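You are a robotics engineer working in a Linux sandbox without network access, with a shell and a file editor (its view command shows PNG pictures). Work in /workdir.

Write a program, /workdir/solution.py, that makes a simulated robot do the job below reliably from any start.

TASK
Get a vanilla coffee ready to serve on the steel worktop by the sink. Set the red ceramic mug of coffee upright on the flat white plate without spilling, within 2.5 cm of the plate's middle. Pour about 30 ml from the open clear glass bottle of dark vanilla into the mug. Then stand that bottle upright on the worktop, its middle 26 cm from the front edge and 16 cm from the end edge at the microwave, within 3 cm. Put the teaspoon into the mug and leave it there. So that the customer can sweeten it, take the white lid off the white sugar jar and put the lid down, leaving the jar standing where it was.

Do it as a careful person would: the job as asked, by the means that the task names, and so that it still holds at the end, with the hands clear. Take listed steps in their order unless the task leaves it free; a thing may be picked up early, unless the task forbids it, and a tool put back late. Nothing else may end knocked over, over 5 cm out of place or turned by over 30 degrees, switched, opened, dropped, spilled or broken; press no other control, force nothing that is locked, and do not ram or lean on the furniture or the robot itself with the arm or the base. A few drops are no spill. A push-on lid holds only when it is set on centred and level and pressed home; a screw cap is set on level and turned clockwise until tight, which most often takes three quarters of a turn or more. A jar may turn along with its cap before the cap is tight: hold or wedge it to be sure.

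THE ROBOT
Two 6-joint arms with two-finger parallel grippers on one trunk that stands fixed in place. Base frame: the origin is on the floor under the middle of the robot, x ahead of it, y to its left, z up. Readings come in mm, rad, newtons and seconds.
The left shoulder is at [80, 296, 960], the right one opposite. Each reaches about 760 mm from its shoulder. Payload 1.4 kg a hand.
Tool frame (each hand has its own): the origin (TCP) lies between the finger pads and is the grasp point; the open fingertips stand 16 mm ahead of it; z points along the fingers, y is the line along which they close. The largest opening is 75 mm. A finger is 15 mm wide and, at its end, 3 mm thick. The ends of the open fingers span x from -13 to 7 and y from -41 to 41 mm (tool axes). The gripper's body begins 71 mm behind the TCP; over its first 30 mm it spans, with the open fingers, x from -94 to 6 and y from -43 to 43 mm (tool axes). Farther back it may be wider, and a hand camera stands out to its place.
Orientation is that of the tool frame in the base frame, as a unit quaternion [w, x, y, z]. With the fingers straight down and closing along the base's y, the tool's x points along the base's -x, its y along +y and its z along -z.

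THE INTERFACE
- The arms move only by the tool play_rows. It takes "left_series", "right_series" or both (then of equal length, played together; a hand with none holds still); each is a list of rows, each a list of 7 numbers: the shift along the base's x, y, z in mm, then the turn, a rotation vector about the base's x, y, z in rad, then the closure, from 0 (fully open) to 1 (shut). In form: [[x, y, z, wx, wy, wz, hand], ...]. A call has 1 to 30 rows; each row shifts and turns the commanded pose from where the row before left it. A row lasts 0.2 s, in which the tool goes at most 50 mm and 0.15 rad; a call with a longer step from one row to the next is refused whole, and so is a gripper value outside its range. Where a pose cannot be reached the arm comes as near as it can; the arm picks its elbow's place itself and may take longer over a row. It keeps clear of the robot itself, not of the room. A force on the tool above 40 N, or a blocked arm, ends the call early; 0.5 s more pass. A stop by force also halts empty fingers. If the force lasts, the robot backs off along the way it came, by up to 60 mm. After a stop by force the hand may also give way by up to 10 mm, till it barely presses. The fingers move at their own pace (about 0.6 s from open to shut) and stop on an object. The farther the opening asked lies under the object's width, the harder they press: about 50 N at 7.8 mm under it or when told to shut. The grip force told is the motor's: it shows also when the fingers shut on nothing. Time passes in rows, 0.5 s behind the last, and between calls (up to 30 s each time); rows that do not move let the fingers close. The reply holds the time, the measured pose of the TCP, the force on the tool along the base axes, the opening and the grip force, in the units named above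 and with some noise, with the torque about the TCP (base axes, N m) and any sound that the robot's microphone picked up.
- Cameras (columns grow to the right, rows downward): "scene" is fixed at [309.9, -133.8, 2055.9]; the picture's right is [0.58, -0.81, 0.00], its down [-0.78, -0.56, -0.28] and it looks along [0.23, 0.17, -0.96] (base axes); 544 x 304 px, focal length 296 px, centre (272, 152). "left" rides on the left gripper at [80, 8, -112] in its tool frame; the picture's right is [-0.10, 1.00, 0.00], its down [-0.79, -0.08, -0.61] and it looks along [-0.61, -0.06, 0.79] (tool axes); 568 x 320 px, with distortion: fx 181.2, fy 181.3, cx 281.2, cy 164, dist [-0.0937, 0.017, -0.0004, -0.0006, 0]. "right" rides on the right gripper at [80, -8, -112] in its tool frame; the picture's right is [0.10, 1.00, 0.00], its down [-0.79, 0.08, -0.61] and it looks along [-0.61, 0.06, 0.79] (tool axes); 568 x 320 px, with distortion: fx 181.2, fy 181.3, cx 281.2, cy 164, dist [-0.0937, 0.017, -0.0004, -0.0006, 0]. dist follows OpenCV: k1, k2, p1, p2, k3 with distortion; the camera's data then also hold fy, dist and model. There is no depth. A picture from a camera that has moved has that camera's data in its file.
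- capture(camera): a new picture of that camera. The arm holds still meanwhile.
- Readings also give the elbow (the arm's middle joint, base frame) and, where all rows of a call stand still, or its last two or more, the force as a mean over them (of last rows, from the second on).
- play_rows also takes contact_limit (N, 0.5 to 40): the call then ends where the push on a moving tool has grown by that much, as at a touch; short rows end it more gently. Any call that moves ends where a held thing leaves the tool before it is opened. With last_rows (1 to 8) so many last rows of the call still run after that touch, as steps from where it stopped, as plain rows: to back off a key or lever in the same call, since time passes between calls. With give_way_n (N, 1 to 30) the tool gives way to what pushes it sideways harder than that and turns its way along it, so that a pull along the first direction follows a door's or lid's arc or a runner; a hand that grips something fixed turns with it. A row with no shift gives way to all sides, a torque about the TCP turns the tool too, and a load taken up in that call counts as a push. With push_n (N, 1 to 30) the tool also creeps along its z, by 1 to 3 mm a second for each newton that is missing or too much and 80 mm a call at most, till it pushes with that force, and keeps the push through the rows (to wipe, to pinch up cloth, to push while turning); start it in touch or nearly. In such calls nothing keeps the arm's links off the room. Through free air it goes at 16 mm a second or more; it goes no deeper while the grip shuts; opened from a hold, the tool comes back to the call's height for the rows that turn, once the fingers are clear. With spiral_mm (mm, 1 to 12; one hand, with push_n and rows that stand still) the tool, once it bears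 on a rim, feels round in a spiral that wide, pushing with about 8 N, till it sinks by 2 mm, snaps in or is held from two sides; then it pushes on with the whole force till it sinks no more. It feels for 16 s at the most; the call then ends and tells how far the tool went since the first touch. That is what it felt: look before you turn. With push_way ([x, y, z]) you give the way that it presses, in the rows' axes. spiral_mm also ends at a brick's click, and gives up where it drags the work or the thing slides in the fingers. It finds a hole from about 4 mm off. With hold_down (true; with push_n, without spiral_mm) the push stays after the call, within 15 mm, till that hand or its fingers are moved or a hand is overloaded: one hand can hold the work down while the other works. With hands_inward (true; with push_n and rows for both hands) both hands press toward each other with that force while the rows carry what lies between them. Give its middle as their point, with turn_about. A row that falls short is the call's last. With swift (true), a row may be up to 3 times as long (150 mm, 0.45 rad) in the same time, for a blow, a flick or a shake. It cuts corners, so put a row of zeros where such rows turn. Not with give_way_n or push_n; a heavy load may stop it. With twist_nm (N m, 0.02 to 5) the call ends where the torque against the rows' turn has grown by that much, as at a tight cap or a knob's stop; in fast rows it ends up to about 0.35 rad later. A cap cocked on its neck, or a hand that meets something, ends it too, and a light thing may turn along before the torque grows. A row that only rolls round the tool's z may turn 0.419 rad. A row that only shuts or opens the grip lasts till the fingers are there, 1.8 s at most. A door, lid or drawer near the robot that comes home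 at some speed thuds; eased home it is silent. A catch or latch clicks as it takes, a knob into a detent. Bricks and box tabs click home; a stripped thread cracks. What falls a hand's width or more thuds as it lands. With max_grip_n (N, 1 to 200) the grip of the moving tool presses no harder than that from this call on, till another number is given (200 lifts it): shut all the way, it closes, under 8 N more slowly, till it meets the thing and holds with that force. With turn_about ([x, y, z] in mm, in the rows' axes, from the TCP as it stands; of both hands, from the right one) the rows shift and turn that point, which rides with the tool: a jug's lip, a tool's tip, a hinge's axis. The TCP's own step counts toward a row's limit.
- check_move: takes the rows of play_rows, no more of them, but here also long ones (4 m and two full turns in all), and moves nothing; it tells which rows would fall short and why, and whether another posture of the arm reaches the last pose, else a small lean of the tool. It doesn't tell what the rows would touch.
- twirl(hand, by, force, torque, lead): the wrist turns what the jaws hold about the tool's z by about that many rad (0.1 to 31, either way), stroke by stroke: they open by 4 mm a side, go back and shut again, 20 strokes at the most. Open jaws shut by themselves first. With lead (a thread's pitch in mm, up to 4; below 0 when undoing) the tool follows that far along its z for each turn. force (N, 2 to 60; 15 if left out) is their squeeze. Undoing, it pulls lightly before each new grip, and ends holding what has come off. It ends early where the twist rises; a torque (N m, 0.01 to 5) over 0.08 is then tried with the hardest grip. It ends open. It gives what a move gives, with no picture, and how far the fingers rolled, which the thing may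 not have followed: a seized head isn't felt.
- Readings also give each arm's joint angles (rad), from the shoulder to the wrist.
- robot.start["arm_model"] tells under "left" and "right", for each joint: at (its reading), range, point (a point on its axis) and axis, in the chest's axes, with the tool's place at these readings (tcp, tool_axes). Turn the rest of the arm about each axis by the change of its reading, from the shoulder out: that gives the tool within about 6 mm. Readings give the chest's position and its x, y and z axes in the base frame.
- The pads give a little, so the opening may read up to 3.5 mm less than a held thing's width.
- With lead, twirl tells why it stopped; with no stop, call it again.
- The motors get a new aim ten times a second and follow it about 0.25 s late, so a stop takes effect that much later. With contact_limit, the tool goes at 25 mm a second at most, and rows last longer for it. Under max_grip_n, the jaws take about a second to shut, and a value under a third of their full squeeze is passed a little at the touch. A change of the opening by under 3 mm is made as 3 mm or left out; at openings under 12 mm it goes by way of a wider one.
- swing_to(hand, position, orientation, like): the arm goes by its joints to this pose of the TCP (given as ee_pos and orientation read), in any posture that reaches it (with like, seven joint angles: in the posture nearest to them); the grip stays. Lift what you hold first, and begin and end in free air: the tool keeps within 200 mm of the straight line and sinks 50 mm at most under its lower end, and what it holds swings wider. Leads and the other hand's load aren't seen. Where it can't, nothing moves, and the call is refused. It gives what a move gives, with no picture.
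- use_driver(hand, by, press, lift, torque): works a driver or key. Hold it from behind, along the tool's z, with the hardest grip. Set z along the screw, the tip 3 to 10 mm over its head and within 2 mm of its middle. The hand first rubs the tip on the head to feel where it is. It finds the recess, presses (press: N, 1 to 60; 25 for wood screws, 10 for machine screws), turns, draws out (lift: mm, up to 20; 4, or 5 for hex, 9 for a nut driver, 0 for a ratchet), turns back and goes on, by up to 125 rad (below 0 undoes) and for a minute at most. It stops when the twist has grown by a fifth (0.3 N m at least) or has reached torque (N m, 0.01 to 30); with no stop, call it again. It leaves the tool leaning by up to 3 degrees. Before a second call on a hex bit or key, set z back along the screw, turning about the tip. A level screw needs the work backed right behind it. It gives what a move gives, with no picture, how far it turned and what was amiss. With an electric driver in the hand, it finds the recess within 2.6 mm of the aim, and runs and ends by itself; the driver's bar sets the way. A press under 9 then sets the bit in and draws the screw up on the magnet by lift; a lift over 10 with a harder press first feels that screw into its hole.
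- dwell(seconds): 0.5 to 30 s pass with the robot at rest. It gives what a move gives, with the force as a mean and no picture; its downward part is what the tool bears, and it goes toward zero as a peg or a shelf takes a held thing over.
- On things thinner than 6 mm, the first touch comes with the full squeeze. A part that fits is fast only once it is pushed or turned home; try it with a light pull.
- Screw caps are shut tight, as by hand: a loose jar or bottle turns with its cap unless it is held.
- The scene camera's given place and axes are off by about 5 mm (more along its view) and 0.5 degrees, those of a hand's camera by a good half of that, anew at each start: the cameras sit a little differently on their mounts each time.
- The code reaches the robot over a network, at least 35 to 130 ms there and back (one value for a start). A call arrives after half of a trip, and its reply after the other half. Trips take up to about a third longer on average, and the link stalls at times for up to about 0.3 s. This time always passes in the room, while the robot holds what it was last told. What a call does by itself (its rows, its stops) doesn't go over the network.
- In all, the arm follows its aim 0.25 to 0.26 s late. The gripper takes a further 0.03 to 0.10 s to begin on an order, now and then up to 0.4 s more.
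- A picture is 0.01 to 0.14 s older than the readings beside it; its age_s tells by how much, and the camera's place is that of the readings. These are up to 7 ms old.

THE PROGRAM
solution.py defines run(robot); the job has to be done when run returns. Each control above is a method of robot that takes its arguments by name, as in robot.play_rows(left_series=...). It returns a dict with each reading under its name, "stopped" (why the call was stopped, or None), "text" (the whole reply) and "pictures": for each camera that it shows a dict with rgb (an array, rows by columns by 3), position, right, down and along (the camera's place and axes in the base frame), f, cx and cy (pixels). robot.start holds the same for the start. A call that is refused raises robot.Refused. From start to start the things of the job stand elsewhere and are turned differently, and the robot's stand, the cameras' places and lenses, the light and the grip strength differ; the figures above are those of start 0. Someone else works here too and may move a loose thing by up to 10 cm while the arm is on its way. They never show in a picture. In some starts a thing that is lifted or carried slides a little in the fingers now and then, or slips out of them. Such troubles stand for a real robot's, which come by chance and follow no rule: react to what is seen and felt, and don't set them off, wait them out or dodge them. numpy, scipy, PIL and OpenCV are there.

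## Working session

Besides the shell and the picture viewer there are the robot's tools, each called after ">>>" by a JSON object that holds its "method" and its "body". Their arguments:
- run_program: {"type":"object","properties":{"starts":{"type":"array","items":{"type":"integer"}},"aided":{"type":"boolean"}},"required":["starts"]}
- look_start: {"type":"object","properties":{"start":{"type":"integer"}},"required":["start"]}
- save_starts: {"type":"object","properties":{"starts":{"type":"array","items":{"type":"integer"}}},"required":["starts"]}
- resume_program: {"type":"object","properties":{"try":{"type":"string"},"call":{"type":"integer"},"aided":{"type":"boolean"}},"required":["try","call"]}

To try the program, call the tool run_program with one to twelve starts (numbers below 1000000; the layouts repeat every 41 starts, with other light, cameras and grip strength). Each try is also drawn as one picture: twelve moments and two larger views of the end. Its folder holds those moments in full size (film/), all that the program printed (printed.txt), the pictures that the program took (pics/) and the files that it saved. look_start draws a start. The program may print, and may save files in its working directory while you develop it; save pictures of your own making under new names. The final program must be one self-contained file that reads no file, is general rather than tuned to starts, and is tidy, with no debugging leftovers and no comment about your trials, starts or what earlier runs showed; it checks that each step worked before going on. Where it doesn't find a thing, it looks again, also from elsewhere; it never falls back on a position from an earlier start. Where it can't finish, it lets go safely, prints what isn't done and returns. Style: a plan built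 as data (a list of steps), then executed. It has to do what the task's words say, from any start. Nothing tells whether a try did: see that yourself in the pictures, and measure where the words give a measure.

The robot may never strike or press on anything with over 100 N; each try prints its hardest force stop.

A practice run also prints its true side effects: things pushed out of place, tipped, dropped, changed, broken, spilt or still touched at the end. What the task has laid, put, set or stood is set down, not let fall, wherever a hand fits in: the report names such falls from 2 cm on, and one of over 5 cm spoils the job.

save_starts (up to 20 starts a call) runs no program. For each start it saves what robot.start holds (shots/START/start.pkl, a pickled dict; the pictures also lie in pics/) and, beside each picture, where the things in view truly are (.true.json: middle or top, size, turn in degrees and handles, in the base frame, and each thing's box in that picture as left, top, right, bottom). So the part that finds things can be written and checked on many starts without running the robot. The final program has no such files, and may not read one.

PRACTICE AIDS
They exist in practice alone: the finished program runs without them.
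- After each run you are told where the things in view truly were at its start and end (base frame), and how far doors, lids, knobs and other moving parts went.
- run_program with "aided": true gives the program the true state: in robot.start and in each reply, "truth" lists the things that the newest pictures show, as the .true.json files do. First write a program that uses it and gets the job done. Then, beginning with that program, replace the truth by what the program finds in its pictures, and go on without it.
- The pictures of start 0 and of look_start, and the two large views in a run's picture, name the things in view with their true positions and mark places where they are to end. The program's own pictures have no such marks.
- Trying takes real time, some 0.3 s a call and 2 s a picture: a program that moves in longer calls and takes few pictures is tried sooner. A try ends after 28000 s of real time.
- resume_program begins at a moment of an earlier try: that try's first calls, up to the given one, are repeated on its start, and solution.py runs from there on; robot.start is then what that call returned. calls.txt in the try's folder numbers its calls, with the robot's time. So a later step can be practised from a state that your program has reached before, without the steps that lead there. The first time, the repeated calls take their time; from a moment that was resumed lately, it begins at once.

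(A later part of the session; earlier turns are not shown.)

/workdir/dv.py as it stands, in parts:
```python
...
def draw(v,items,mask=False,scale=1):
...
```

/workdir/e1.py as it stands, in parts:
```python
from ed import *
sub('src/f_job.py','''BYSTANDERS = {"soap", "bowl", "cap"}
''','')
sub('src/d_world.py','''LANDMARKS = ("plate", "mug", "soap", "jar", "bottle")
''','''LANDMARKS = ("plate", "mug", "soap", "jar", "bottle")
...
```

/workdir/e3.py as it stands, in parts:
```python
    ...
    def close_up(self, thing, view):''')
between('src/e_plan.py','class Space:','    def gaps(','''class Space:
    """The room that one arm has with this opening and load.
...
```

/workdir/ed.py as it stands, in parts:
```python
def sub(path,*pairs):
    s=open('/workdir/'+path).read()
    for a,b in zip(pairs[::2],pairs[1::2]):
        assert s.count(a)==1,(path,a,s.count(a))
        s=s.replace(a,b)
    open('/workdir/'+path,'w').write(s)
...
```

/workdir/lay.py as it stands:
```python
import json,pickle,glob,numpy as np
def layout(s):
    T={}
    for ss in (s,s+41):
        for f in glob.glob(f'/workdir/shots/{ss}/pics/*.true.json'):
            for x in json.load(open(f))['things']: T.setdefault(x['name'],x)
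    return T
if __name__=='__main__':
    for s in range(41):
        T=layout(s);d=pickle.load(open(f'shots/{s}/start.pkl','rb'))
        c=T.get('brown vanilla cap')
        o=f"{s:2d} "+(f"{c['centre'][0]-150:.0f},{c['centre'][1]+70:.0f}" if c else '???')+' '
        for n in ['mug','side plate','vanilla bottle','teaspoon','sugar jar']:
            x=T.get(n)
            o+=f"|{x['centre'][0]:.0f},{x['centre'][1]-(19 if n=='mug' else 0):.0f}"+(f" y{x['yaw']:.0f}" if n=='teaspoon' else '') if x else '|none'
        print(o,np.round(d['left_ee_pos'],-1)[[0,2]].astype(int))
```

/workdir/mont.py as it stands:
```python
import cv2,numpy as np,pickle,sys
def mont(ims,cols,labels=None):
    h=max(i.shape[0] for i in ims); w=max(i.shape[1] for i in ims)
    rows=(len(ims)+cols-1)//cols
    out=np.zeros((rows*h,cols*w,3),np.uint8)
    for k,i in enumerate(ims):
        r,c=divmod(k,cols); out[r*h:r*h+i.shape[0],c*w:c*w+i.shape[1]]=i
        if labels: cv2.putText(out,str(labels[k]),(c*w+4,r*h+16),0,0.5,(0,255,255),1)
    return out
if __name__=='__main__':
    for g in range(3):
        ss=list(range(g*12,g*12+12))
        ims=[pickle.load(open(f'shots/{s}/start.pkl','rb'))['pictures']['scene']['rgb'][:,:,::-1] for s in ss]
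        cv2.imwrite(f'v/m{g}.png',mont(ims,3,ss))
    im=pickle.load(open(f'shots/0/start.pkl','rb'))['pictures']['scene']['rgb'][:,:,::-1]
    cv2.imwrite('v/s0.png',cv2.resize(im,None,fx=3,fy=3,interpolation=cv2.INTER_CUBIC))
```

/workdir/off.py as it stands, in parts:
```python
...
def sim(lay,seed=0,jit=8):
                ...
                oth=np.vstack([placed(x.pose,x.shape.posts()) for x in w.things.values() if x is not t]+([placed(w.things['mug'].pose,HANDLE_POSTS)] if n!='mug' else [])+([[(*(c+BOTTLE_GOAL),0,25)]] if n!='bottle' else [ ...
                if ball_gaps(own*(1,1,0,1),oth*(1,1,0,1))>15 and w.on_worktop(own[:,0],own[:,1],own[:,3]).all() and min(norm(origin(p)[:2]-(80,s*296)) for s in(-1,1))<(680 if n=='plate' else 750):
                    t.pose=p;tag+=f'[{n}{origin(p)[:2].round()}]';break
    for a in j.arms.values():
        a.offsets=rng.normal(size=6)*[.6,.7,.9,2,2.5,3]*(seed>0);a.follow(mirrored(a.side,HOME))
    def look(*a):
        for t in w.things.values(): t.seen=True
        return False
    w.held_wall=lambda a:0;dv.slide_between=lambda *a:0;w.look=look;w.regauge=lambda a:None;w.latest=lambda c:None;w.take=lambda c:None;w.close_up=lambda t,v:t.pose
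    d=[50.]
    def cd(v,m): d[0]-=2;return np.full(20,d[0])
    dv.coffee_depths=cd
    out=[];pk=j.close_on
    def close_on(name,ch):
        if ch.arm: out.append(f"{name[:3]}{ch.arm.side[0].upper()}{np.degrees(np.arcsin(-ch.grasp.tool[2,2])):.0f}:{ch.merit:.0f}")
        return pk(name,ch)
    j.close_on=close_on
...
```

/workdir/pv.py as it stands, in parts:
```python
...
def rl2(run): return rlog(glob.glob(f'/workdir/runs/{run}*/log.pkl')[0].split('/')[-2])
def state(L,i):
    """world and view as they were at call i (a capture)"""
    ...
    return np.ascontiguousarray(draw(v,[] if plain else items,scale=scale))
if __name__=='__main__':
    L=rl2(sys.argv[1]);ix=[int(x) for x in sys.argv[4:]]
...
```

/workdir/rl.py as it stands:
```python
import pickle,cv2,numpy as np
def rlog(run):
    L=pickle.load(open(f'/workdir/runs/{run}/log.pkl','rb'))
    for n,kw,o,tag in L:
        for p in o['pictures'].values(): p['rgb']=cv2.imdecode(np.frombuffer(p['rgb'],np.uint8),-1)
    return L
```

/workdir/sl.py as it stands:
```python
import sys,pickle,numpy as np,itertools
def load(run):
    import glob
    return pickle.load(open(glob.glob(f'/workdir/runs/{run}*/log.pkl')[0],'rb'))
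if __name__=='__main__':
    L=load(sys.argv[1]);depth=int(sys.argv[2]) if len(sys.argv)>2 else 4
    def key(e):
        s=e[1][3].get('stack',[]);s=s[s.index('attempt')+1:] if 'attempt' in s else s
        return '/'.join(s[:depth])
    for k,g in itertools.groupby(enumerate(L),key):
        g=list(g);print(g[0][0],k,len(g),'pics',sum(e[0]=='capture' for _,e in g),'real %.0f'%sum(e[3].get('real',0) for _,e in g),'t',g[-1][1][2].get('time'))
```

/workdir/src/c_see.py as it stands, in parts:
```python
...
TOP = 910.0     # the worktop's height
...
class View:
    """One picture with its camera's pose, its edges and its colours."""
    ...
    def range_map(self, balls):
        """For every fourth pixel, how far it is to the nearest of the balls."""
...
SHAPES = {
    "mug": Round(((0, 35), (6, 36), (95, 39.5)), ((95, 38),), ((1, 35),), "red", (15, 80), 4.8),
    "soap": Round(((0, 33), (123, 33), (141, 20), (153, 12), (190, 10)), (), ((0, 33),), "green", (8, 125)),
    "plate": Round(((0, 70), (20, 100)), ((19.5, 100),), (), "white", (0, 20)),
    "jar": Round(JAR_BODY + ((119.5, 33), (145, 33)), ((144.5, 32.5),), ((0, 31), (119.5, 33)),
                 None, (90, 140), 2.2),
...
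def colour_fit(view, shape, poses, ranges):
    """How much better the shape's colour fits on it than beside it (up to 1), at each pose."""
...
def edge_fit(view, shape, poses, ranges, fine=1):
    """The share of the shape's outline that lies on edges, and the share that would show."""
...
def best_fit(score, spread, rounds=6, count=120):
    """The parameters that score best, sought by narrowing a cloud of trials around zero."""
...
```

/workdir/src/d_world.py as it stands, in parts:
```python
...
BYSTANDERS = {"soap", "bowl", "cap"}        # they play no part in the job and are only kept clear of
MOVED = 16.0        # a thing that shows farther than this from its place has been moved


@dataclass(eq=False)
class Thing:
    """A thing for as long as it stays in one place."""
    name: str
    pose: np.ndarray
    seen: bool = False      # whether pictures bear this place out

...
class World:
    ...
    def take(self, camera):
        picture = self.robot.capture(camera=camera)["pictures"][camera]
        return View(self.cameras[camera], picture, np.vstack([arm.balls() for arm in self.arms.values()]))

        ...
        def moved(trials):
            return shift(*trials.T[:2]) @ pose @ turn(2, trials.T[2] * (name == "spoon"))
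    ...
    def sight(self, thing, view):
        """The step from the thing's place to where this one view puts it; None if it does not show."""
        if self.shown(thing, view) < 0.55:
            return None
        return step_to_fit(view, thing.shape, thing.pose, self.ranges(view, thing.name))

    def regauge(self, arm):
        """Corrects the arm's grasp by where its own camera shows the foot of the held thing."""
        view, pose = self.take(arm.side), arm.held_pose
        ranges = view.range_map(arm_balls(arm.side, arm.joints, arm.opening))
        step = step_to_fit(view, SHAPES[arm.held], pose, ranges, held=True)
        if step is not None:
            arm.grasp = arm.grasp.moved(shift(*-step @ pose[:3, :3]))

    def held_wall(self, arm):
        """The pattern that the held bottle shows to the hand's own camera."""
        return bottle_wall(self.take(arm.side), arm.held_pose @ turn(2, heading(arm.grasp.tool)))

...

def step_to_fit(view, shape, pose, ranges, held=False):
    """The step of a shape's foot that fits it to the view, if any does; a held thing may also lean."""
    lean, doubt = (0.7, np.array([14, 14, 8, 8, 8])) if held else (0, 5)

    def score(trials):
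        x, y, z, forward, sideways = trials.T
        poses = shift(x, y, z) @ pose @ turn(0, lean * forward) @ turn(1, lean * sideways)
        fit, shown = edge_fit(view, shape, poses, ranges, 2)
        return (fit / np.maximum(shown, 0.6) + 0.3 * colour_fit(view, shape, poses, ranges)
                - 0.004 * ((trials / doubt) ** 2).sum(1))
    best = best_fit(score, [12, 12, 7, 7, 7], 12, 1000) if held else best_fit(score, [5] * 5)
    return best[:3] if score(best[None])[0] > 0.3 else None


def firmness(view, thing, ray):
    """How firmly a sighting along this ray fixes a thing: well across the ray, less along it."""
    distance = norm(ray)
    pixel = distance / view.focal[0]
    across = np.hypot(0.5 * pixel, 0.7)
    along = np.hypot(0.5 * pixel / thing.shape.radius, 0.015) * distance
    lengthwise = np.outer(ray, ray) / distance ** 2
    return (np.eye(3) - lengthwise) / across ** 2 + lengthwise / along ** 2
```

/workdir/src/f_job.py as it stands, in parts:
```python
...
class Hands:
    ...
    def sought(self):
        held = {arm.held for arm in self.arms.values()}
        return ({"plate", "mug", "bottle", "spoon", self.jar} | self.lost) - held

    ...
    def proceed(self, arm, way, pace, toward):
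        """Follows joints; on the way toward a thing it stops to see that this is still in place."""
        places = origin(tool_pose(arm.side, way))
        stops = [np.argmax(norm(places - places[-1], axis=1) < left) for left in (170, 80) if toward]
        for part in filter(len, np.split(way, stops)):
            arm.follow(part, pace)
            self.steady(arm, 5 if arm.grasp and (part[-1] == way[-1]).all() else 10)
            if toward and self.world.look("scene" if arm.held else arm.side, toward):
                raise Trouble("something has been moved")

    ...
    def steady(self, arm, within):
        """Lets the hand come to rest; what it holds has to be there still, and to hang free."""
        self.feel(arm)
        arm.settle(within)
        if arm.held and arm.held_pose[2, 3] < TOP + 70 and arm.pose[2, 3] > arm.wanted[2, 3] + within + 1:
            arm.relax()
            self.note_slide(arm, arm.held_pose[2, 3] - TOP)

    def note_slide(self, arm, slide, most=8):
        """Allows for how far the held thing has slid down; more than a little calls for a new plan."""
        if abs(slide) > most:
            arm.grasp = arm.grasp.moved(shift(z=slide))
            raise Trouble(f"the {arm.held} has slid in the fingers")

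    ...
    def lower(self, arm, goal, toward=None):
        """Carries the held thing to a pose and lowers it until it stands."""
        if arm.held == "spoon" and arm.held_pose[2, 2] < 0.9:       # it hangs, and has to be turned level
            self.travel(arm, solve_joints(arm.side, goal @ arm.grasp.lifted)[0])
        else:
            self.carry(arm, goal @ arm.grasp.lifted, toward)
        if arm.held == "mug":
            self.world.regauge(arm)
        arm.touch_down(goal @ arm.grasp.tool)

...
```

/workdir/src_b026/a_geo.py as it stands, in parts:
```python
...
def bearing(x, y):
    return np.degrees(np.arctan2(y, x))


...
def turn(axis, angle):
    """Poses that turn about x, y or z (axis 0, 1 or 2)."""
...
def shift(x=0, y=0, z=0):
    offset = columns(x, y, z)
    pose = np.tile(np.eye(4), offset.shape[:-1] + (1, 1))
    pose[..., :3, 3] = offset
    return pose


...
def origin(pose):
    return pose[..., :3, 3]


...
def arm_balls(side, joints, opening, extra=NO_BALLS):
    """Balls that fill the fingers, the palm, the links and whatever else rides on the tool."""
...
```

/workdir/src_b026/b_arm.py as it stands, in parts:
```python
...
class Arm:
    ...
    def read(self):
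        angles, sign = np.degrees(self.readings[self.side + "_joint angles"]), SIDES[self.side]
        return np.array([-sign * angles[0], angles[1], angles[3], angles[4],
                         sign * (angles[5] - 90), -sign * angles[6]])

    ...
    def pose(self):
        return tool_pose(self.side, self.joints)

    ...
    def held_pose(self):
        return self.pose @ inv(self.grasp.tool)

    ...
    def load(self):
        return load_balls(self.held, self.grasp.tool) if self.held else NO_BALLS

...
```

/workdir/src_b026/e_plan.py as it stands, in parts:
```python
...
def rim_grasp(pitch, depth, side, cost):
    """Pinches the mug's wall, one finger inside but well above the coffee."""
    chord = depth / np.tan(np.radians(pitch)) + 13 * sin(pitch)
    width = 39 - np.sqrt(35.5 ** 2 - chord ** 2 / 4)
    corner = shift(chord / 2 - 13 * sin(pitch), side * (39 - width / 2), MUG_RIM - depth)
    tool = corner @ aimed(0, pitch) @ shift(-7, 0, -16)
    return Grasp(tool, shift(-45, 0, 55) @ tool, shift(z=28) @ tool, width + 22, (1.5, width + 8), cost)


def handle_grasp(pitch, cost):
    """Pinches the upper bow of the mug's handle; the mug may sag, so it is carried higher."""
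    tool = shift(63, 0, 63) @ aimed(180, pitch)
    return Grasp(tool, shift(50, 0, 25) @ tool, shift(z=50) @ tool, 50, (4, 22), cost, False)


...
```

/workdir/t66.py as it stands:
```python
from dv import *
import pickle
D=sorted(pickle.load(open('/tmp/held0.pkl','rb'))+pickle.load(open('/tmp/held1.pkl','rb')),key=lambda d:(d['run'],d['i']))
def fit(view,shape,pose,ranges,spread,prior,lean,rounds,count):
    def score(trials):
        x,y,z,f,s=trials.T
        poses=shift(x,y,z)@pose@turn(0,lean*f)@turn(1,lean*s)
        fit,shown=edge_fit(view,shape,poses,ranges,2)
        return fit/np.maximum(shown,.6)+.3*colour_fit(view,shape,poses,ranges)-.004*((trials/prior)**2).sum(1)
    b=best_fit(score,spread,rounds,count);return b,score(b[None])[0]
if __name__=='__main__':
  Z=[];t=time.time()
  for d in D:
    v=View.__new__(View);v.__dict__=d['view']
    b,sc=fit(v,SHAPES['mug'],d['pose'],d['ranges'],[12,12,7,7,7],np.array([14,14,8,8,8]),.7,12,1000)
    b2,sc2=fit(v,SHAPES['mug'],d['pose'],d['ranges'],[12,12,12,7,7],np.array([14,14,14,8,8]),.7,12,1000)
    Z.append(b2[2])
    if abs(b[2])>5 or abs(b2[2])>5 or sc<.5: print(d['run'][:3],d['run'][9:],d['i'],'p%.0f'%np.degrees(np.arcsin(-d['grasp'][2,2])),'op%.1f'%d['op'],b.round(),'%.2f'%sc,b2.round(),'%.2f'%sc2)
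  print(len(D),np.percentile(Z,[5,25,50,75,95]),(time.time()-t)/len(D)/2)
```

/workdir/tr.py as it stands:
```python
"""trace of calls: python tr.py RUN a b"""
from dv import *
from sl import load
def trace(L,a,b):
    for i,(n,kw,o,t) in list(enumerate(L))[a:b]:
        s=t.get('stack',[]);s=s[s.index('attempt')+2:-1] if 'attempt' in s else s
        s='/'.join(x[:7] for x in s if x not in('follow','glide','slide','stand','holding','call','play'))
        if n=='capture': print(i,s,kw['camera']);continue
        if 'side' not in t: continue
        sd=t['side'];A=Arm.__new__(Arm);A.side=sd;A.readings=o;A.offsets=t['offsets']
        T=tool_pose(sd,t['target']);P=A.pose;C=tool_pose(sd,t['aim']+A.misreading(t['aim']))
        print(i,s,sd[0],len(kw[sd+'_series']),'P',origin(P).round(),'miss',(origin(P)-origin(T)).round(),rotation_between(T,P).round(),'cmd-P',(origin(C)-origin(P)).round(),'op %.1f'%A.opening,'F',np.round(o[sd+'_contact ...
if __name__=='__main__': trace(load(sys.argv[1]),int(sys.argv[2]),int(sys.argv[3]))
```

View /workdir/runs/027_start828/film.png

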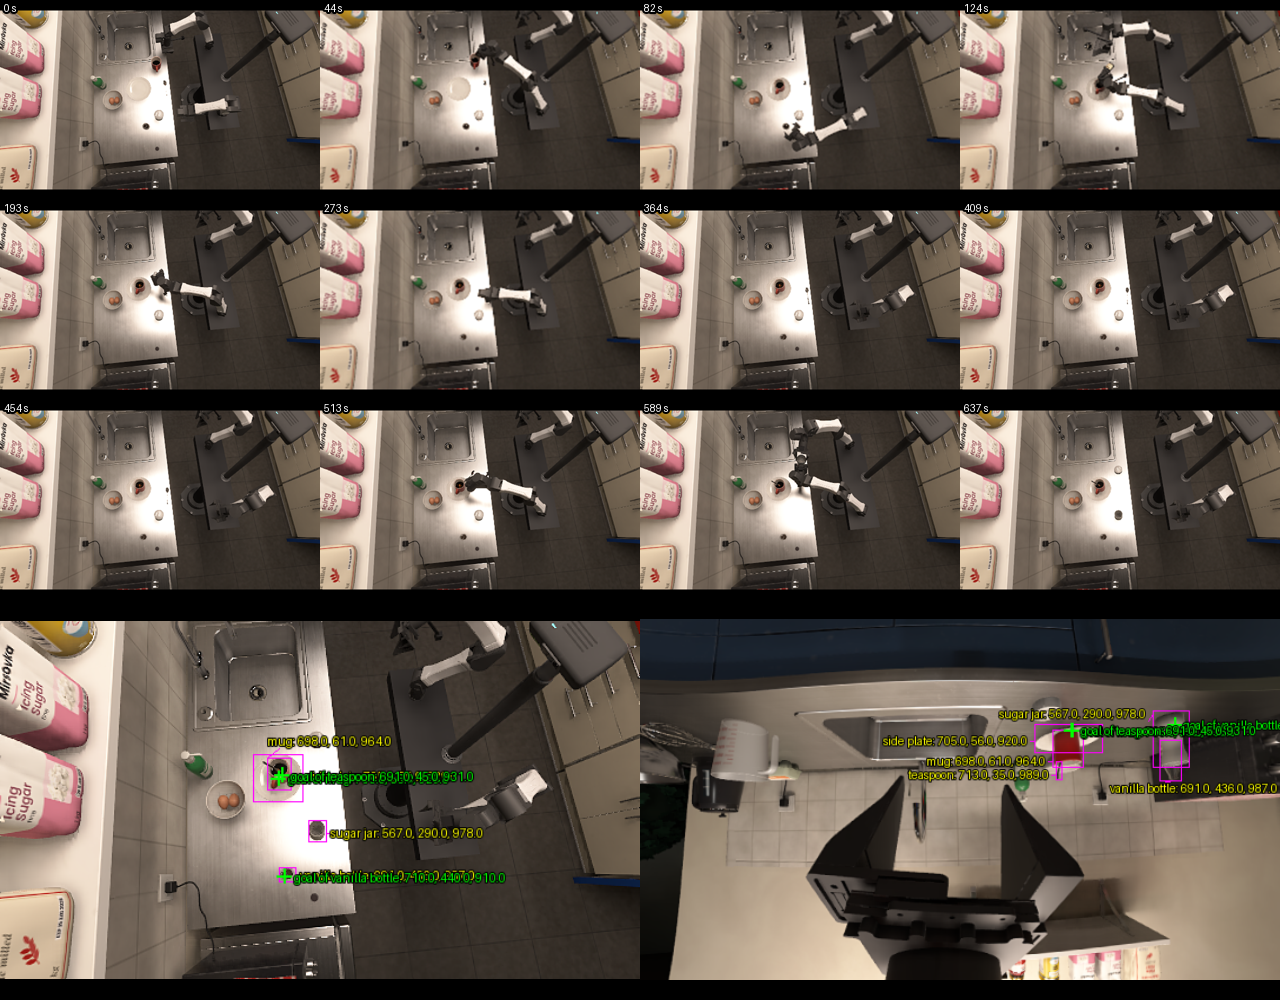

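```bash
cd /workdir && cat > t67.py <<'E'
from pv import *
L=rl2(sys.argv[1]);prev=None
for i,(n,kw,o,t) in enumerate(L):
    th=t.get('things',{})
    if 'spoon' in th:
        p,s=th['spoon']
        if prev is None or np.abs(p-prev).max()>1e-6: print(i,origin(p).round(),'yaw %.0f'%bearing(*p[:2,0]),s,t['corner'])
        prev=p
    if 'grip' in t.get('stack',[]) and 'close_on' in t['stack'] and 'dip_spoon' in t['stack']:
        g=t['grasp'];print('  grip',i,t['side'],'pitch %.0f'%np.degrees(np.arcsin(-g[2,2])),origin(g).round(),'op',o[t['side']+'_opening'])
E
python t67.py 027_start828; python tr.py 027_start828 182 190 | cut -c1-170;python tr.py 027_start828 216 222 | cut -c1-170; python tr.py 027_start828 248 256 | cut -c1-170; python pv.py 027_start828 3 1 139 160 181 213 247 295
```

```text
16 [486.  22. 910.] yaw -84 True [446. 598.]
  grip 143 left pitch 55 [-85.   0.  17.] op 6.5
149 [476.  88. 910.] yaw -84 False [446. 598.]
155 [478.  85. 910.] yaw -77 True [446. 598.]
  grip 164 left pitch 70 [-81.   0.  17.] op 6.3
170 [476.  88. 910.] yaw -85 False [446. 598.]
176 [468.  89. 910.] yaw -80 True [446. 598.]
  grip 185 left pitch 90 [-86.   0.  16.] op 0.0
207 [467.  89. 910.] yaw -82 True [448. 598.]
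  grip 219 left pitch 90 [-86.   0.  16.] op 0.0
241 [465.  89. 910.] yaw -86 True [448. 600.]
  grip 251 left pitch 90 [-86.   0.  16.] op 0.0
272 [471.  87. 910.] yaw -98 True [450. 600.]
289 [470.  88. 910.] yaw -98 True [448. 600.]
  grip 299 left pitch 55 [-85.   0.  17.] op 6.6
305 [508. 120. 910.] yaw -75 False [448. 600.]
311 [509. 116. 910.] yaw -76 True [448. 600.]
  grip 320 left pitch 90 [-86.   0.  16.] op 6.9
334 [692.  45. 946.] yaw 165 False [448. 600.]
182 pick/close_o/shift_t l 6 P [448. 169. 956.] miss [ 0.  1. -0.] [-0. -0. -0.] cmd-P [-1. -2.  6.] op 29.8 F [ 5. -1.  1.] pull 0.0 
183 pick/close_o/touch_d/shift_t l 6 P [448. 168. 926.] miss [0. 0. 0.] [ 0.  0. -0.] cmd-P [-1. -1. -5.] op 29.8 F [2. 1. 1.] pull 0.0 
184 pick/close_o/touch_d/shift_t l 3 P [448. 168. 924.] miss [ 0. -1.  8.] [ 0.  0. -0.] cmd-P [ -1.   0. -13.] op 29.8 F [ 4. -0.  8.] pull 0.0 
185 pick/close_o/grip l 2 P [447. 167. 924.] miss [-1. -1.  8.] [-0. -0. -1.] cmd-P [  0.   1. -12.] op 0.0 F [ 2. -0.  7.] pull 0.0 
186 pick/close_o/relax l 3 P [447. 167. 925.] miss [-0. -0.  1.] [-0. -0. -0.] cmd-P [ 0. -2.  6.] op 0.0 F [ 4. -1. -0.] pull 0.0 
187 park/let_go/relax l 3 P [447. 166. 925.] miss [-0. -0.  0.] [-0.  0. -0.] cmd-P [ 0. -2.  7.] op 0.0 F [ 0.  0. -2.] pull 0.0 
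188 park/let_go/grip l 2 P [446. 166. 925.] miss [-0. -1.  0.] [-0.  0. -0.] cmd-P [ 1. -2.  7.] op 30.0 F [ 2.  0. -1.] pull 0.0 
189 park/let_go/shift_t l 7 P [444. 165. 982.] miss [-2. -1. -3.] [-0.  0. -0.] cmd-P [ 1. -1.  0.] op 30.0 F [-4.  2. -2.] pull 0.0 
216 pick/close_o/shift_t l 6 P [449. 171. 954.] miss [ 1. -0. -1.] [-0.  0. -0.] cmd-P [-1. -1.  6.] op 29.5 F [ 6. -1.  2.] pull 0.0 
217 pick/close_o/touch_d/shift_t l 6 P [447. 172. 925.] miss [-0.  0. -1.] [-0. -0.  0.] cmd-P [-0. -1. -4.] op 29.5 F [ 0. -0.  2.] pull 0.0 
218 pick/close_o/touch_d/shift_t l 3 P [448. 172. 923.] miss [0. 0. 8.] [-0. -0.  0.] cmd-P [ -1.  -1. -13.] op 29.4 F [ 3. -0.  8.] pull 0.0 
219 pick/close_o/grip l 2 P [449. 171. 924.] miss [ 2. -0.  8.] [-0. -1.  0.] cmd-P [ -3.  -0. -13.] op 0.0 F [2. 1. 7.] pull 0.0 
220 pick/close_o/relax l 3 P [449. 171. 925.] miss [-0.  0.  2.] [-0. -0.  0.] cmd-P [ 1. -1.  5.] op 0.0 F [ 5. -0. -1.] pull 0.0 
221 park/let_go/relax l 3 P [449. 171. 925.] miss [-0. -0.  0.] [-0.  0. -0.] cmd-P [ 1. -1.  7.] op 0.0 F [ 3. -1. -0.] pull 0.0 
248 pick/close_o/shift_t l 6 P [454. 173. 956.] miss [0. 0. 0.] [ 0. -0.  0.] cmd-P [-1. -0.  5.] op 30.1 F [ 6. -2.  2.] pull 0.0 
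249 pick/close_o/touch_d/shift_t l 6 P [455. 172. 929.] miss [ 1. -1.  4.] [-0. -0. -0.] cmd-P [-2.  0. -9.] op 30.1 F [0. 1. 3.] pull 0.0 
250 pick/close_o/touch_d/shift_t l 3 P [455. 172. 929.] miss [ 1. -1. 13.] [-0. -1. -0.] cmd-P [ -2.   1. -18.] op 30.1 F [ 4. -1.  9.] pull 0.0 
251 pick/close_o/grip l 2 P [455. 172. 925.] miss [ 1. -1. 10.] [-0. -1. -0.] cmd-P [ -2.   0. -15.] op 0.0 F [1. 1. 1.] pull 0.0 STOP
252 park/let_go/relax l 3 P [455. 172. 925.] miss [0. 0. 0.] [0. 0. 0.] cmd-P [-0.  0. -0.] op 0.0 F [0. 0. 0.] pull 0.0 
253 park/let_go/grip l 2 P [455. 172. 925.] miss [0. 0. 0.] [0. 0. 0.] cmd-P [-0.  0. -0.] op 30.0 F [0. 1. 0.] pull 0.0 
254 park/let_go/shift_t l 7 P [454. 172. 984.] miss [ 1. -0. -1.] [0. 0. 0.] cmd-P [ 0.  1. -2.] op 30.0 F [-8.  2. -4.] pull 0.0 
255 park/travel/proceed l 21 P [ 227.  325. 1165.] miss [-1. -0. -1.] [ 0. -0.  0.] cmd-P [-0. -0.  1.] op 74.8 F [ 2. -2.  2.] pull 0.0 
```

View /workdir/v/a.png

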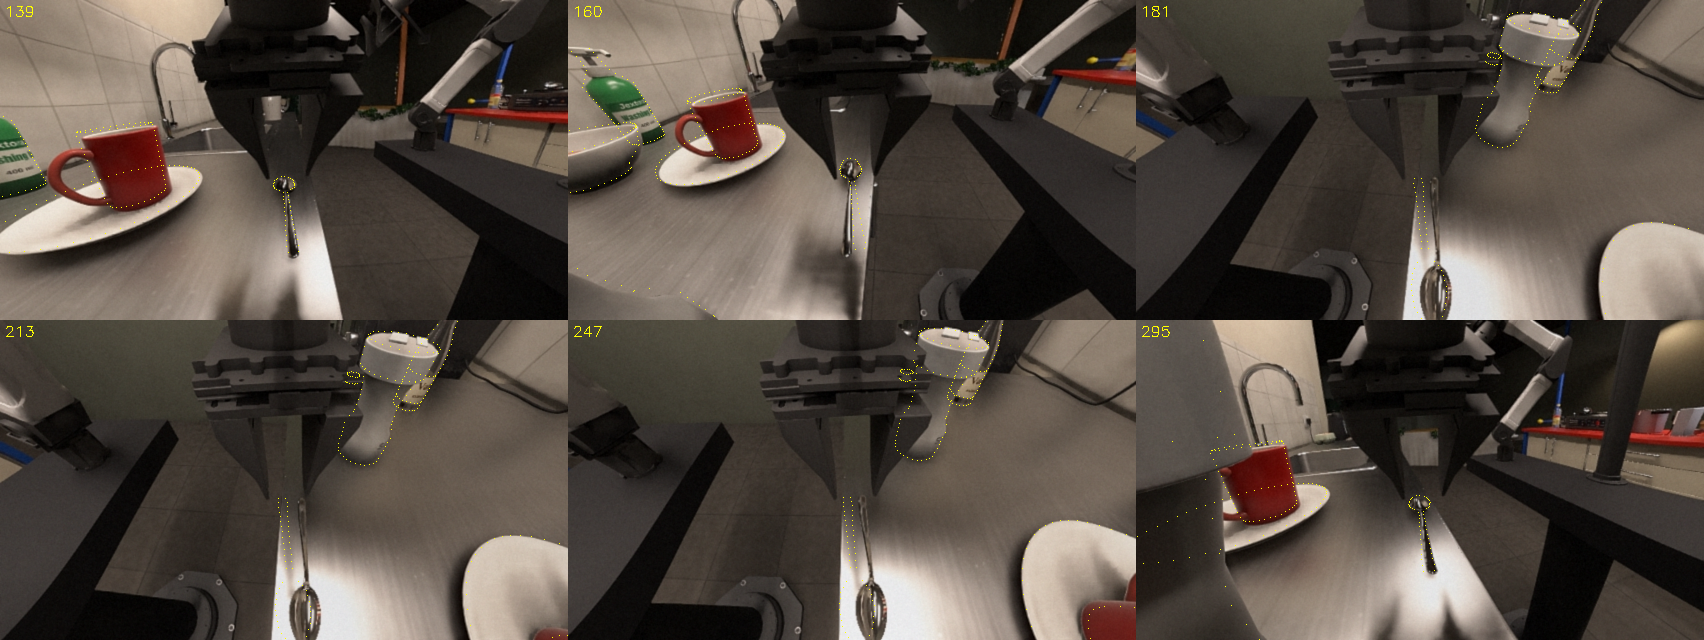

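```bash
cd /workdir && cat > t68.py <<'E'
from pv import *
import pickle
out=[]
runs=sorted(r.split('/')[-2] for r in glob.glob('runs/02[0-9]_*/log.pkl'))[int(sys.argv[1])::2]
for r in runs:
    L=rlog(r)
    for k,(n,kw,o,t) in enumerate(L):
        s=t.get('stack',[])
        if not('grip' in s and 'close_on' in s and 'dip_spoon' in s): continue
        sd=t['side'];i=max(j for j in range(k) if L[j][0]=='capture' and L[j][1]['camera']==sd)
        w,v=state(L,i)
        m=next(j for j in range(i,k+1) if L[j][0]=='play_rows');p=L[m][3]['things']['spoon'][0]
        ranges=w.ranges(v,'spoon');v.camera=None;v.shadows={}
        ok=L[k+1][2].get(sd+'_opening') if 'relax' in L[k+1][3]['stack'] and 'close_on' in L[k+1][3]['stack'] else o[sd+'_opening']
        out.append(dict(run=r,i=i,view=v.__dict__,ranges=ranges,grasp=t['grasp'],pose=p,op=ok))
pickle.dump(out,open(f'/tmp/sp{sys.argv[1]}.pkl','wb'))
E
export OMP_NUM_THREADS=1; python t68.py 0 & python t68.py 1; wait
cat > t69.py <<'E'
from dv import *
import pickle
D=sorted(pickle.load(open('/tmp/sp0.pkl','rb'))+pickle.load(open('/tmp/sp1.pkl','rb')),key=lambda d:(d['run'],d['i']))
sh=SHAPES['spoon']
def fit(view,pose,ranges,spread,prior,swing,rounds,count,piv=85):
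    def P(trials):
        x,y,z,a=np.moveaxis(trials,-1,0)
        return shift(x,y,z)@pose@shift(-piv)@turn(2,swing*a)@shift(piv)
    def score(trials):
        poses=P(trials)
        fit,shown=edge_fit(view,sh,poses,ranges,2)
        return fit/np.maximum(shown,.6)+.3*colour_fit(view,sh,poses,ranges)-.004*((trials/prior)**2).sum(1)
    b=best_fit(score,spread,rounds,count);return P(b),score(b[None])[0],b
class C: name='h'
if __name__=='__main__':
  ims=[];labs=[];t=time.time();E=[]
  for d in D:
    v=View.__new__(View);v.__dict__=d['view'];v.camera=C
    p0,s0,b0=fit(v,d['pose'],d['ranges'],[5]*4,5,0,6,120)
    p1,s1,b1=fit(v,d['pose'],d['ranges'],[8,8,5,7],np.array([10,10,5,8]),1,12,1000)
    g=[(origin(inv(d['pose'])@p@shift(-85))+(85,0,0)) for p in(p0,p1)]
    E.append(g[1]-g[0])
    if abs(g[0][1]-g[1][1])>3 or d['op']<1.5 or s1<.6 or norm(g[0]-g[1])>7:
        print(len(ims),d['run'][:3],d['run'][9:],d['i'],'p%.0f'%np.degrees(np.arcsin(-d['grasp'][2,2])),'op%.1f'%d['op'],g[0].round(),'%.2f'%s0,g[1].round(),'yaw%.0f'%b1[3],'%.2f'%s1)
        im=draw(v,[(sh,p1)]);ims.append(np.ascontiguousarray(im[120:,190:390]));labs.append(len(labs))
  print(len(D),np.std(E,0),(time.time()-t)/len(D))
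  cv2.imwrite('v/a.png',mont(ims,8,labs))
E
python t69.py
```

```text
0 020 157 149 p70 op8.2 [ 5.  0. -5.] 0.48 [ 7.  1. -1.] yaw-1 0.49
1 020 49 416 p90 op6.9 [ 9. -0. -7.] 0.75 [-0. -1. -8.] yaw3 1.02
2 020 72 219 p70 op1.0 [ 0. -3. -3.] 0.90 [-0. -3. -5.] yaw0 0.91
3 021 19 175 p90 op7.0 [-6. -1. -1.] 0.79 [ -5.   1. -11.] yaw2 0.85
4 021 45 149 p90 op6.9 [  7.  10. -12.] 0.71 [ 7. 18. -8.] yaw-6 0.89
5 021 70 228 p90 op0.0 [ 4. -7. -7.] 0.87 [  4.  -6. -10.] yaw-1 0.90
6 022 218 128 p70 op0.0 [ -9.   3. -10.] 0.79 [-7.  4.  1.] yaw-0 0.84
7 022 220 177 p70 op0.0 [-2. -0.  4.] 0.88 [-2. -0.  4.] yaw-0 0.88
8 022 221 187 p42 op6.3 [-5.  5. -8.] 0.55 [-1.  5. -1.] yaw4 0.59
9 023 229 130 p70 op8.0 [-0.  6.  0.] 0.69 [ 9.  7. -3.] yaw0 0.74
10 023 231 165 p70 op7.3 [-3.  2.  4.] 0.57 [-7.  3. -7.] yaw-2 0.62
11 023 237 193 p70 op8.0 [-7.  4. -4.] 0.71 [-15.   4. -13.] yaw0 0.75
12 023 245 126 p70 op7.9 [ 2. -0. -2.] 0.51 [ 2. -0. -1.] yaw-1 0.51
13 024 415 170 p70 op8.0 [-0. -4. -3.] 0.58 [ 1. -4. -1.] yaw1 0.59
14 024 420 245 p42 op7.0 [-2.  4. -5.] 0.52 [-1.  3. -4.] yaw1 0.56
15 024 420 266 p70 op8.0 [ 2. -1.  3.] 0.55 [-0. -1. -1.] yaw0 0.55
16 024 427 167 p70 op7.7 [-1. -3. -2.] 0.81 [ 1. -4.  5.] yaw2 0.88
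17 024 431 129 p70 op7.8 [ 0.  5. -4.] 0.66 [ 7.  5. -7.] yaw2 0.70
18 024 440 146 p70 op8.0 [2. 3. 6.] 0.50 [3. 3. 3.] yaw-2 0.52
19 025 231 135 p70 op7.7 [-3.  3.  3.] 0.54 [-2.  3.  6.] yaw-1 0.59
20 025 415 150 p70 op8.2 [ 0. -4. -2.] 0.58 [ 1. -4. -2.] yaw0 0.59
21 025 427 184 p70 op1.2 [ 3. -2. -3.] 0.70 [ 4. -1. -2.] yaw-1 0.73
22 026 838 154 p70 op7.6 [-1.  1. -3.] 0.41 [-5.  4. -2.] yaw-4 0.55
23 026 843 133 p90 op0.0 [ 3. -4. -4.] 0.93 [ 4. -5. -6.] yaw1 0.95
24 026 843 164 p70 op0.8 [ 2. -3. -1.] 0.88 [ 2. -3. -1.] yaw0 0.88
25 026 851 165 p55 op6.5 [-5.  5. -2.] 0.61 [-1.  6. -7.] yaw1 0.62
26 026 853 396 p70 op12.8 [3. 7. 6.] 0.71 [-1.  7. -5.] yaw-0 0.72
27 026 854 478 p70 op8.1 [3. 1. 3.] 0.50 [3. 0. 4.] yaw0 0.51
28 026 857 324 p70 op0.0 [ -1.   5. -16.] 0.64 [ 10.   5. -15.] yaw1 0.79
29 027 828 139 p55 op6.5 [-1. -2. -0.] 0.73 [-8. -0.  4.] yaw-1 0.76
30 027 828 160 p70 op6.3 [-3.  9. -6.] 0.58 [-7.  9.  1.] yaw-7 0.84
31 027 828 181 p90 op0.0 [ 3. -6. -3.] 0.52 [  6.  17. -11.] yaw-7 0.81
32 027 828 213 p90 op0.0 [ 1. -8. -7.] 0.48 [ 6. -9.  5.] yaw3 0.52
33 027 828 247 p90 op0.0 [ 3. -5. -4.] 0.42 [  3.  19. -12.] yaw-4 0.81
34 027 849 175 p70 op7.0 [-1. -0. -0.] 0.69 [ 5. -0. -9.] yaw3 0.75
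35 027 853 337 p70 op7.9 [ 1. 11. -6.] 0.64 [-1.  7. -6.] yaw3 0.78
110 [2.9 3.3 3.8] 0.09935365373438054
```

View /workdir/v/a.png

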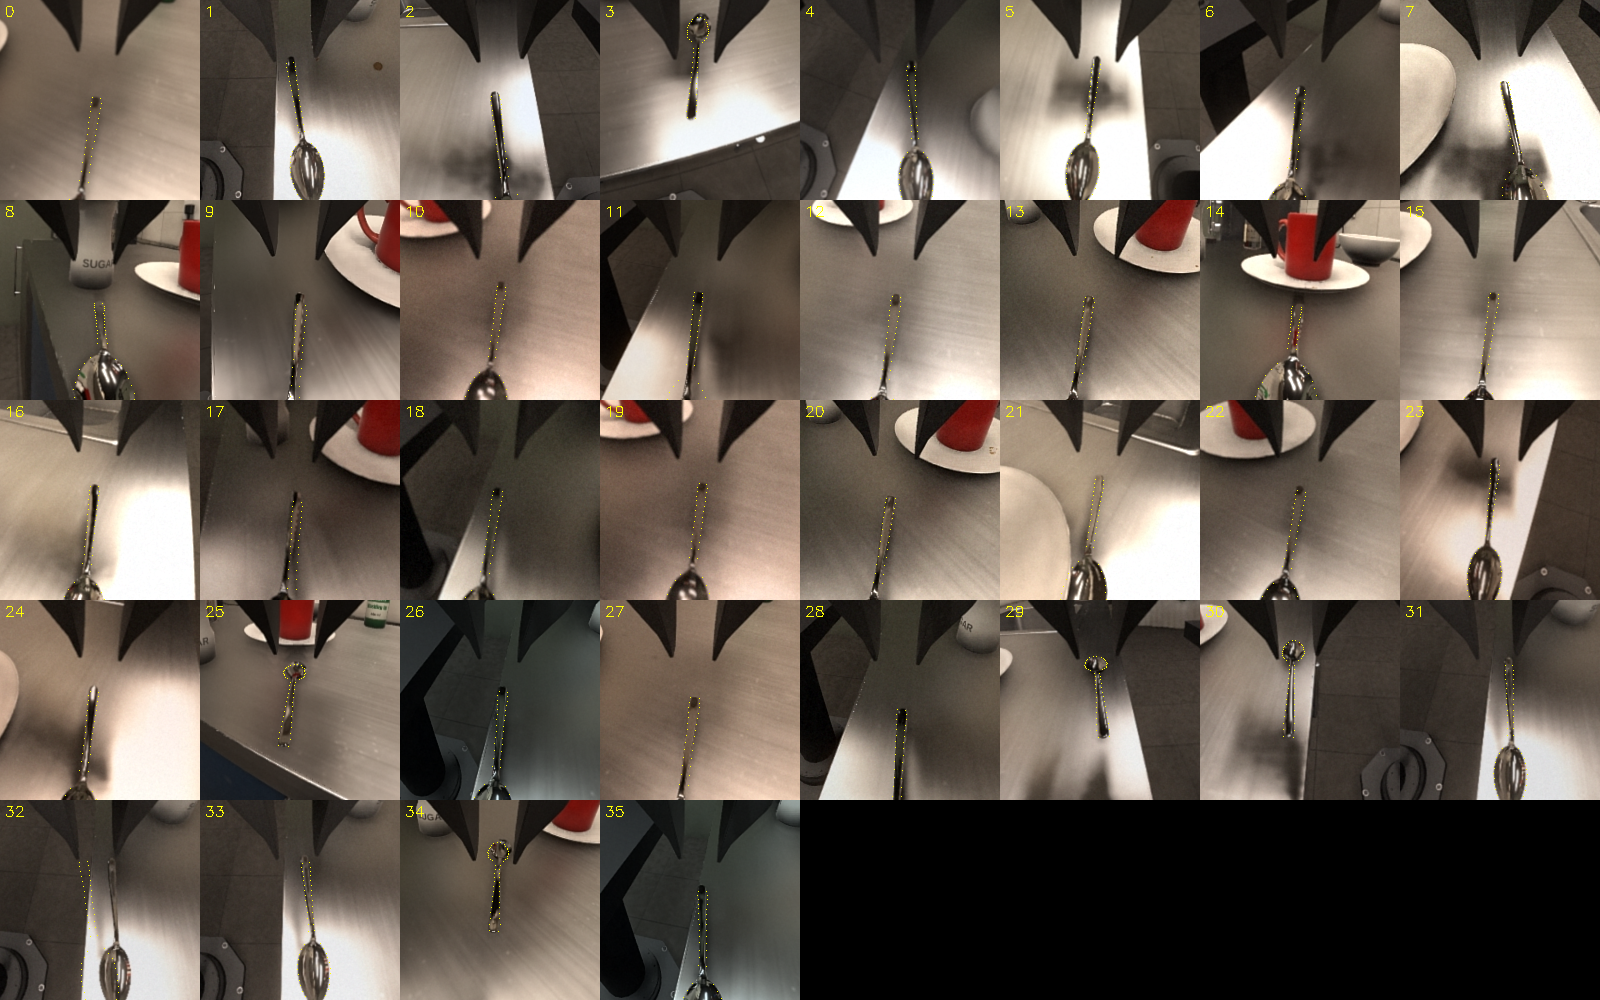

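```bash
cd /workdir && cat > t70.py <<'E'
from t69 import *
R=[]
for d in D:
    v=View.__new__(View);v.__dict__=d['view'];v.camera=C;th=Thing('spoon',d['pose']);firm=firmness(v,th,th.middle-origin(v.pose));row=[]
    for a in (([5]*4,5,0,6,120),([8,8,5,7],np.array([10,10,5,8]),1,12,1000),([12,12,12,7],np.array([14,14,14,8]),1,12,1000),([12,12,5,7],np.array([14,14,5,8]),1,12,1000),([12,12,12,7],np.array([14,14,14,8]),.7,12,1000)):
        p,s,b=fit(v,d['pose'],d['ranges'],*a);st=np.linalg.solve(firm+np.eye(3)/9,firm@b[:3])@d['pose'][:3,:3];row.append((*st,s))
    R.append(row);r=np.array(row)
    if np.ptp(r[1:,1])>2.5 or np.ptp(r[1:,2])>5 or r[:,3].max()-r[2:,3].min()>.08: print(d['run'][:3],d['run'][9:],d['i'],'op%.1f'%d['op'],' | '.join('%.0f %.0f %.0f %.2f'%x for x in row))
R=np.array(R);print(R.mean(0),R.std(0),np.abs(R).max(0))
E
python t70.py
```

```text
020 157 149 op8.2 5 0 -2 0.48 | 7 1 -1 0.49 | 11 1 -9 0.52 | 7 1 -1 0.49 | 11 1 -9 0.52
020 5 158 op8.2 2 -5 -2 0.57 | 3 -6 -2 0.63 | 0 -7 -10 0.68 | 3 -6 -2 0.63 | -0 -7 -10 0.67
020 78 134 op16.9 3 10 -1 0.60 | -1 11 -1 0.66 | 7 13 -13 0.73 | -1 11 -1 0.66 | 7 13 -13 0.73
021 19 198 op8.0 3 3 -1 0.78 | 4 3 -0 0.78 | -0 4 -7 0.81 | 4 3 -0 0.78 | 1 3 -6 0.82
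022 221 187 op6.3 -2 5 -5 0.55 | -1 5 -1 0.59 | -6 5 -9 0.64 | -1 5 -1 0.58 | -6 5 -9 0.64
022 221 209 op7.6 -4 -5 0 0.63 | -3 -5 1 0.66 | -9 -6 -4 0.68 | -3 -5 1 0.67 | -9 -6 -4 0.68
023 227 168 op7.8 0 -1 0 0.63 | 0 -1 0 0.63 | 9 -1 -7 0.66 | 0 -1 0 0.63 | 8 -1 -8 0.66
023 229 130 op8.0 -0 5 -0 0.69 | 9 7 -2 0.74 | 9 7 -2 0.74 | 9 7 -2 0.74 | -8 5 -10 0.76
023 240 129 op7.6 -4 1 -4 0.62 | -0 0 0 0.68 | -7 0 -8 0.69 | -0 0 0 0.68 | -7 0 -8 0.69
024 411 147 op7.8 -5 3 1 0.61 | -8 2 -0 0.67 | -10 6 -6 0.70 | -8 2 -0 0.67 | -10 6 -6 0.70
024 420 211 op8.0 3 3 -1 0.75 | 2 1 -1 0.79 | -3 1 -8 0.82 | 2 1 -1 0.79 | -3 1 -8 0.82
024 420 266 op8.0 1 -1 1 0.55 | -0 -1 -0 0.55 | 1 -3 -18 0.62 | -0 -1 -0 0.56 | 1 -3 -18 0.62
024 427 167 op7.7 -1 -3 -1 0.81 | 1 -4 2 0.88 | -4 -5 -4 0.89 | 1 -4 2 0.88 | -4 -5 -4 0.89
024 440 146 op8.0 1 2 1 0.50 | 3 2 1 0.52 | -6 2 -10 0.57 | 2 2 0 0.51 | 5 1 -14 0.56
025 415 150 op8.2 0 -4 -1 0.58 | 1 -3 -0 0.59 | -4 -5 -8 0.66 | 1 -3 -0 0.59 | -4 -5 -8 0.66
025 422 160 op7.0 1 3 -2 0.68 | 1 2 -2 0.69 | 0 5 -4 0.70 | 1 2 -2 0.69 | 0 5 -4 0.70
026 838 132 op6.8 -0 2 -2 0.49 | 3 -0 -2 0.61 | -9 7 -9 0.61 | 2 -0 -2 0.60 | -9 7 -9 0.61
026 838 154 op7.6 -1 1 -1 0.41 | -4 3 -1 0.55 | -15 3 -10 0.64 | -5 3 -1 0.55 | -12 3 -6 0.62
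026 839 155 op8.0 -0 6 -2 0.80 | 3 6 -1 0.82 | 0 7 -9 0.85 | 3 6 -1 0.82 | 0 7 -9 0.85
026 853 301 op22.1 0 9 -1 0.64 | 2 7 1 0.74 | -6 10 -8 0.75 | 2 7 1 0.75 | -6 10 -8 0.75
026 853 333 op19.6 2 7 -1 0.73 | 0 6 -1 0.82 | -5 7 -7 0.85 | 0 6 -1 0.82 | -5 7 -7 0.85
026 853 364 op16.7 -1 8 -0 0.76 | 1 8 0 0.78 | -5 9 -7 0.80 | 1 8 0 0.78 | -5 9 -7 0.80
026 853 396 op12.8 2 6 1 0.71 | -0 7 -2 0.72 | -3 8 -9 0.74 | -1 7 -2 0.72 | -3 8 -9 0.74
027 828 213 op0.0 1 -8 -1 0.48 | 6 -8 1 0.52 | 4 19 -2 0.88 | 5 19 -2 0.85 | 4 19 -2 0.88
027 828 295 op6.6 -1 -1 -1 0.70 | -1 -2 -2 0.74 | -3 -2 -7 0.76 | -1 -2 -2 0.74 | -3 -2 -7 0.76
[[ 0.3  0.4 -1.1  0.7]
 [ 0.4  0.8 -1.1  0.8]
 [-0.7  1.2 -3.4  0.8]
 [ 0.4  1.  -1.1  0.8]
 [-0.7  1.2 -3.4  0.8]] [[3.  4.4 1.5 0.1]
 [3.6 5.  1.6 0.1]
 [4.8 5.5 3.3 0.1]
 [3.7 5.2 1.5 0.1]
 [4.7 5.5 3.4 0.1]] [[ 8.6 15.6  5.7  1.1]
 [13.7 17.   6.9  1.1]
 [15.  18.8 18.2  1.1]
 [13.6 18.8  6.9  1.1]
 [13.7 18.8 18.2  1.1]]
```

```bash
cd /workdir && python - <<'E'
from ed import *
s=open('src/d_world.py').read()
old=s[s.index("def step_to_fit("):s.index("def firmness(")]
new='''def step_to_fit(view, shape, pose, ranges, leeway):
    """The step that fits a shape to the view, if any does."""
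    def score(trials):
        poses = shift(*trials.T[:3]) @ pose @ leeway.turned(*trials.T[3:])
        fit, shown = edge_fit(view, shape, poses, ranges, 2)
        return (fit / np.maximum(shown, 0.6) + 0.3 * colour_fit(view, shape, poses, ranges)
                - 0.004 * ((trials / leeway.spread) ** 2).sum(1))
    best = best_fit(score, leeway.spread, leeway.rounds, leeway.count)
    return best[:3] if score(best[None])[0] > 0.3 else None


'''
oldreg=s[s.index("    def regauge("):s.index("    def held_wall(")]
sub('src/d_world.py',old,new,
oldreg,'''    def held_step(self, arm):
        """How far, in the held thing's frame, the hand's own camera shows its foot off its place."""
        view, pose = self.take(arm.side), arm.held_pose
        ranges = view.range_map(arm_balls(arm.side, arm.joints, arm.opening))
        step = step_to_fit(view, SHAPES[arm.held], pose, ranges, HANGING)
        return np.zeros(3) if step is None else step @ pose[:3, :3]

''',
"        return step_to_fit(view, thing.shape, thing.pose, self.ranges(view, thing.name))\n",
'''        leeway = LYING if thing.name == "spoon" else STANDING
        return step_to_fit(view, thing.shape, thing.pose, self.ranges(view, thing.name), leeway)
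''',
'''has been moved

''','''has been moved

# How far a fit may shift and turn a thing, and how thoroughly it is sought.
Leeway = namedtuple("Leeway", "spread turned rounds count")
STANDING = Leeway((5, 5, 5), lambda: np.eye(4), 6, 120)
LYING = Leeway((13, 13, 5, 7), lambda swing: shift(-85) @ turn(2, swing) @ shift(85), 12, 1000)
HANGING = Leeway((13, 13, 13, 5, 5), lambda roll, pitch: turn(0, roll) @ turn(1, pitch), 12, 1000)

''')
sub('src/f_job.py',
'''            self.world.regauge(arm)
''','''            arm.grasp = arm.grasp.moved(shift(*-self.world.held_step(arm)))
''',
'''        stops = [np.argmax(norm(places - places[-1], axis=1) < left) for left in (170, 80) if toward]
''','''        marks = (165, 130, 95) if arm.held == "mug" else (170, 80)      # the plate's rim is among them
        stops = [np.argmax(norm(places - places[-1], axis=1) < left) for left in marks if toward]
''',
'''            self.note_slide(arm, arm.held_pose[2, 3] - TOP)

''','''            self.note_slide(arm, arm.held_pose[2, 3] - TOP)
        if arm.held == "mug":
            self.note_slide(arm, -self.world.held_step(arm)[2], 9)

''')
sub('src/e_plan.py',"shift(z=28) @ tool, width + 22","shift(z=30) @ tool, width + 22",
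"shift(50, 0, 25) @ tool, shift(z=50) @ tool","shift(50, 0, 25) @ tool, shift(z=40) @ tool")
sub('off.py',"w.regauge=lambda a:None","w.held_step=lambda a:np.zeros(3)")
E
bash build.sh; cat > t71.py <<'E'
from t66 import *
for d in D:
    v=View.__new__(View);v.__dict__=d['view'];b=step_to_fit(v,SHAPES['mug'],d['pose'],d['ranges'],HANGING)
    b2,sc2=fit(v,SHAPES['mug'],d['pose'],d['ranges'],[12,12,12,7,7],np.array([14,14,14,8,8]),.7,12,1000)
    if b is None or abs(b[2])>9 or norm(b-b2[:3])>4: print(d['run'][:3],d['run'][9:],d['i'],b,b2[:3])
E
python t71.py
```

```text
020 49 92 [-19.6  -1.9 -17.9] [-19.8  -1.8 -17.9]
020 49 96 [-19.    6.3 -20.6] [-19.3   6.3 -20.7]
020 49 99 [-13.2   4.3 -18.9] [-13.2   4.3 -18.9]
020 49 103 [-30.4   8.5 -18.3] [-29.2   8.5 -18.5]
020 49 106 [-29.9   7.7 -18.1] [-28.9   8.4 -18.3]
020 49 110 [-29.3   9.3 -22.1] [-30.    9.8 -22.3]
020 49 133 [-25.1   2.2 -16.4] [-30.    3.5 -17.4]
020 49 137 [-23.    6.9 -17.6] [-23.3   7.  -17.6]
020 49 139 [-22.7   7.3 -17. ] [-22.9   7.5 -17.1]
022 220 37 [ 6.6 -0.9 -9.9] [ 6.9 -1.  -9. ]
024 412 35 [  4.8   1.  -10.6] [  4.8   1.  -10.6]
027 853 33 [ -5.4 -11.6 -24.6] [ -5.5 -11.6 -24.6]
027 853 36 [ -5.5 -11.6 -24.6] [ -5.5 -11.6 -24.6]
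027 853 40 [ -4.8 -12.2 -24.2] [ -5.  -12.4 -24.2]
027 853 43 [ -4.9 -12.1 -24.3] [ -4.9 -12.1 -24.2]
027 853 47 [ -6.6 -14.9 -25.1] [ -6.6 -14.9 -25. ]
027 853 50 [ -6.7 -14.7 -24.9] [ -8.  -14.2 -24.4]
027 853 54 [ -6.3 -15.6 -25.3] [ -4.5 -12.8 -27.5]
027 853 57 [ -6.2 -15.5 -25.1] [ -6.4 -16.  -25. ]
027 853 61 [ -6.4 -16.3 -25.9] [ -6.4 -16.2 -25.2]
027 853 64 [ -6.3 -16.3 -25.2] [ -6.2 -16.1 -25.6]
027 853 68 [ -5.3 -16.2 -26.3] [ -5.6 -16.2 -26.5]
027 853 71 [ -4.4 -14.9 -27.7] [ -5.4 -16.2 -26.4]
027 853 74 [ -4.7 -13.  -25. ] [ -4.7 -12.9 -25. ]
```

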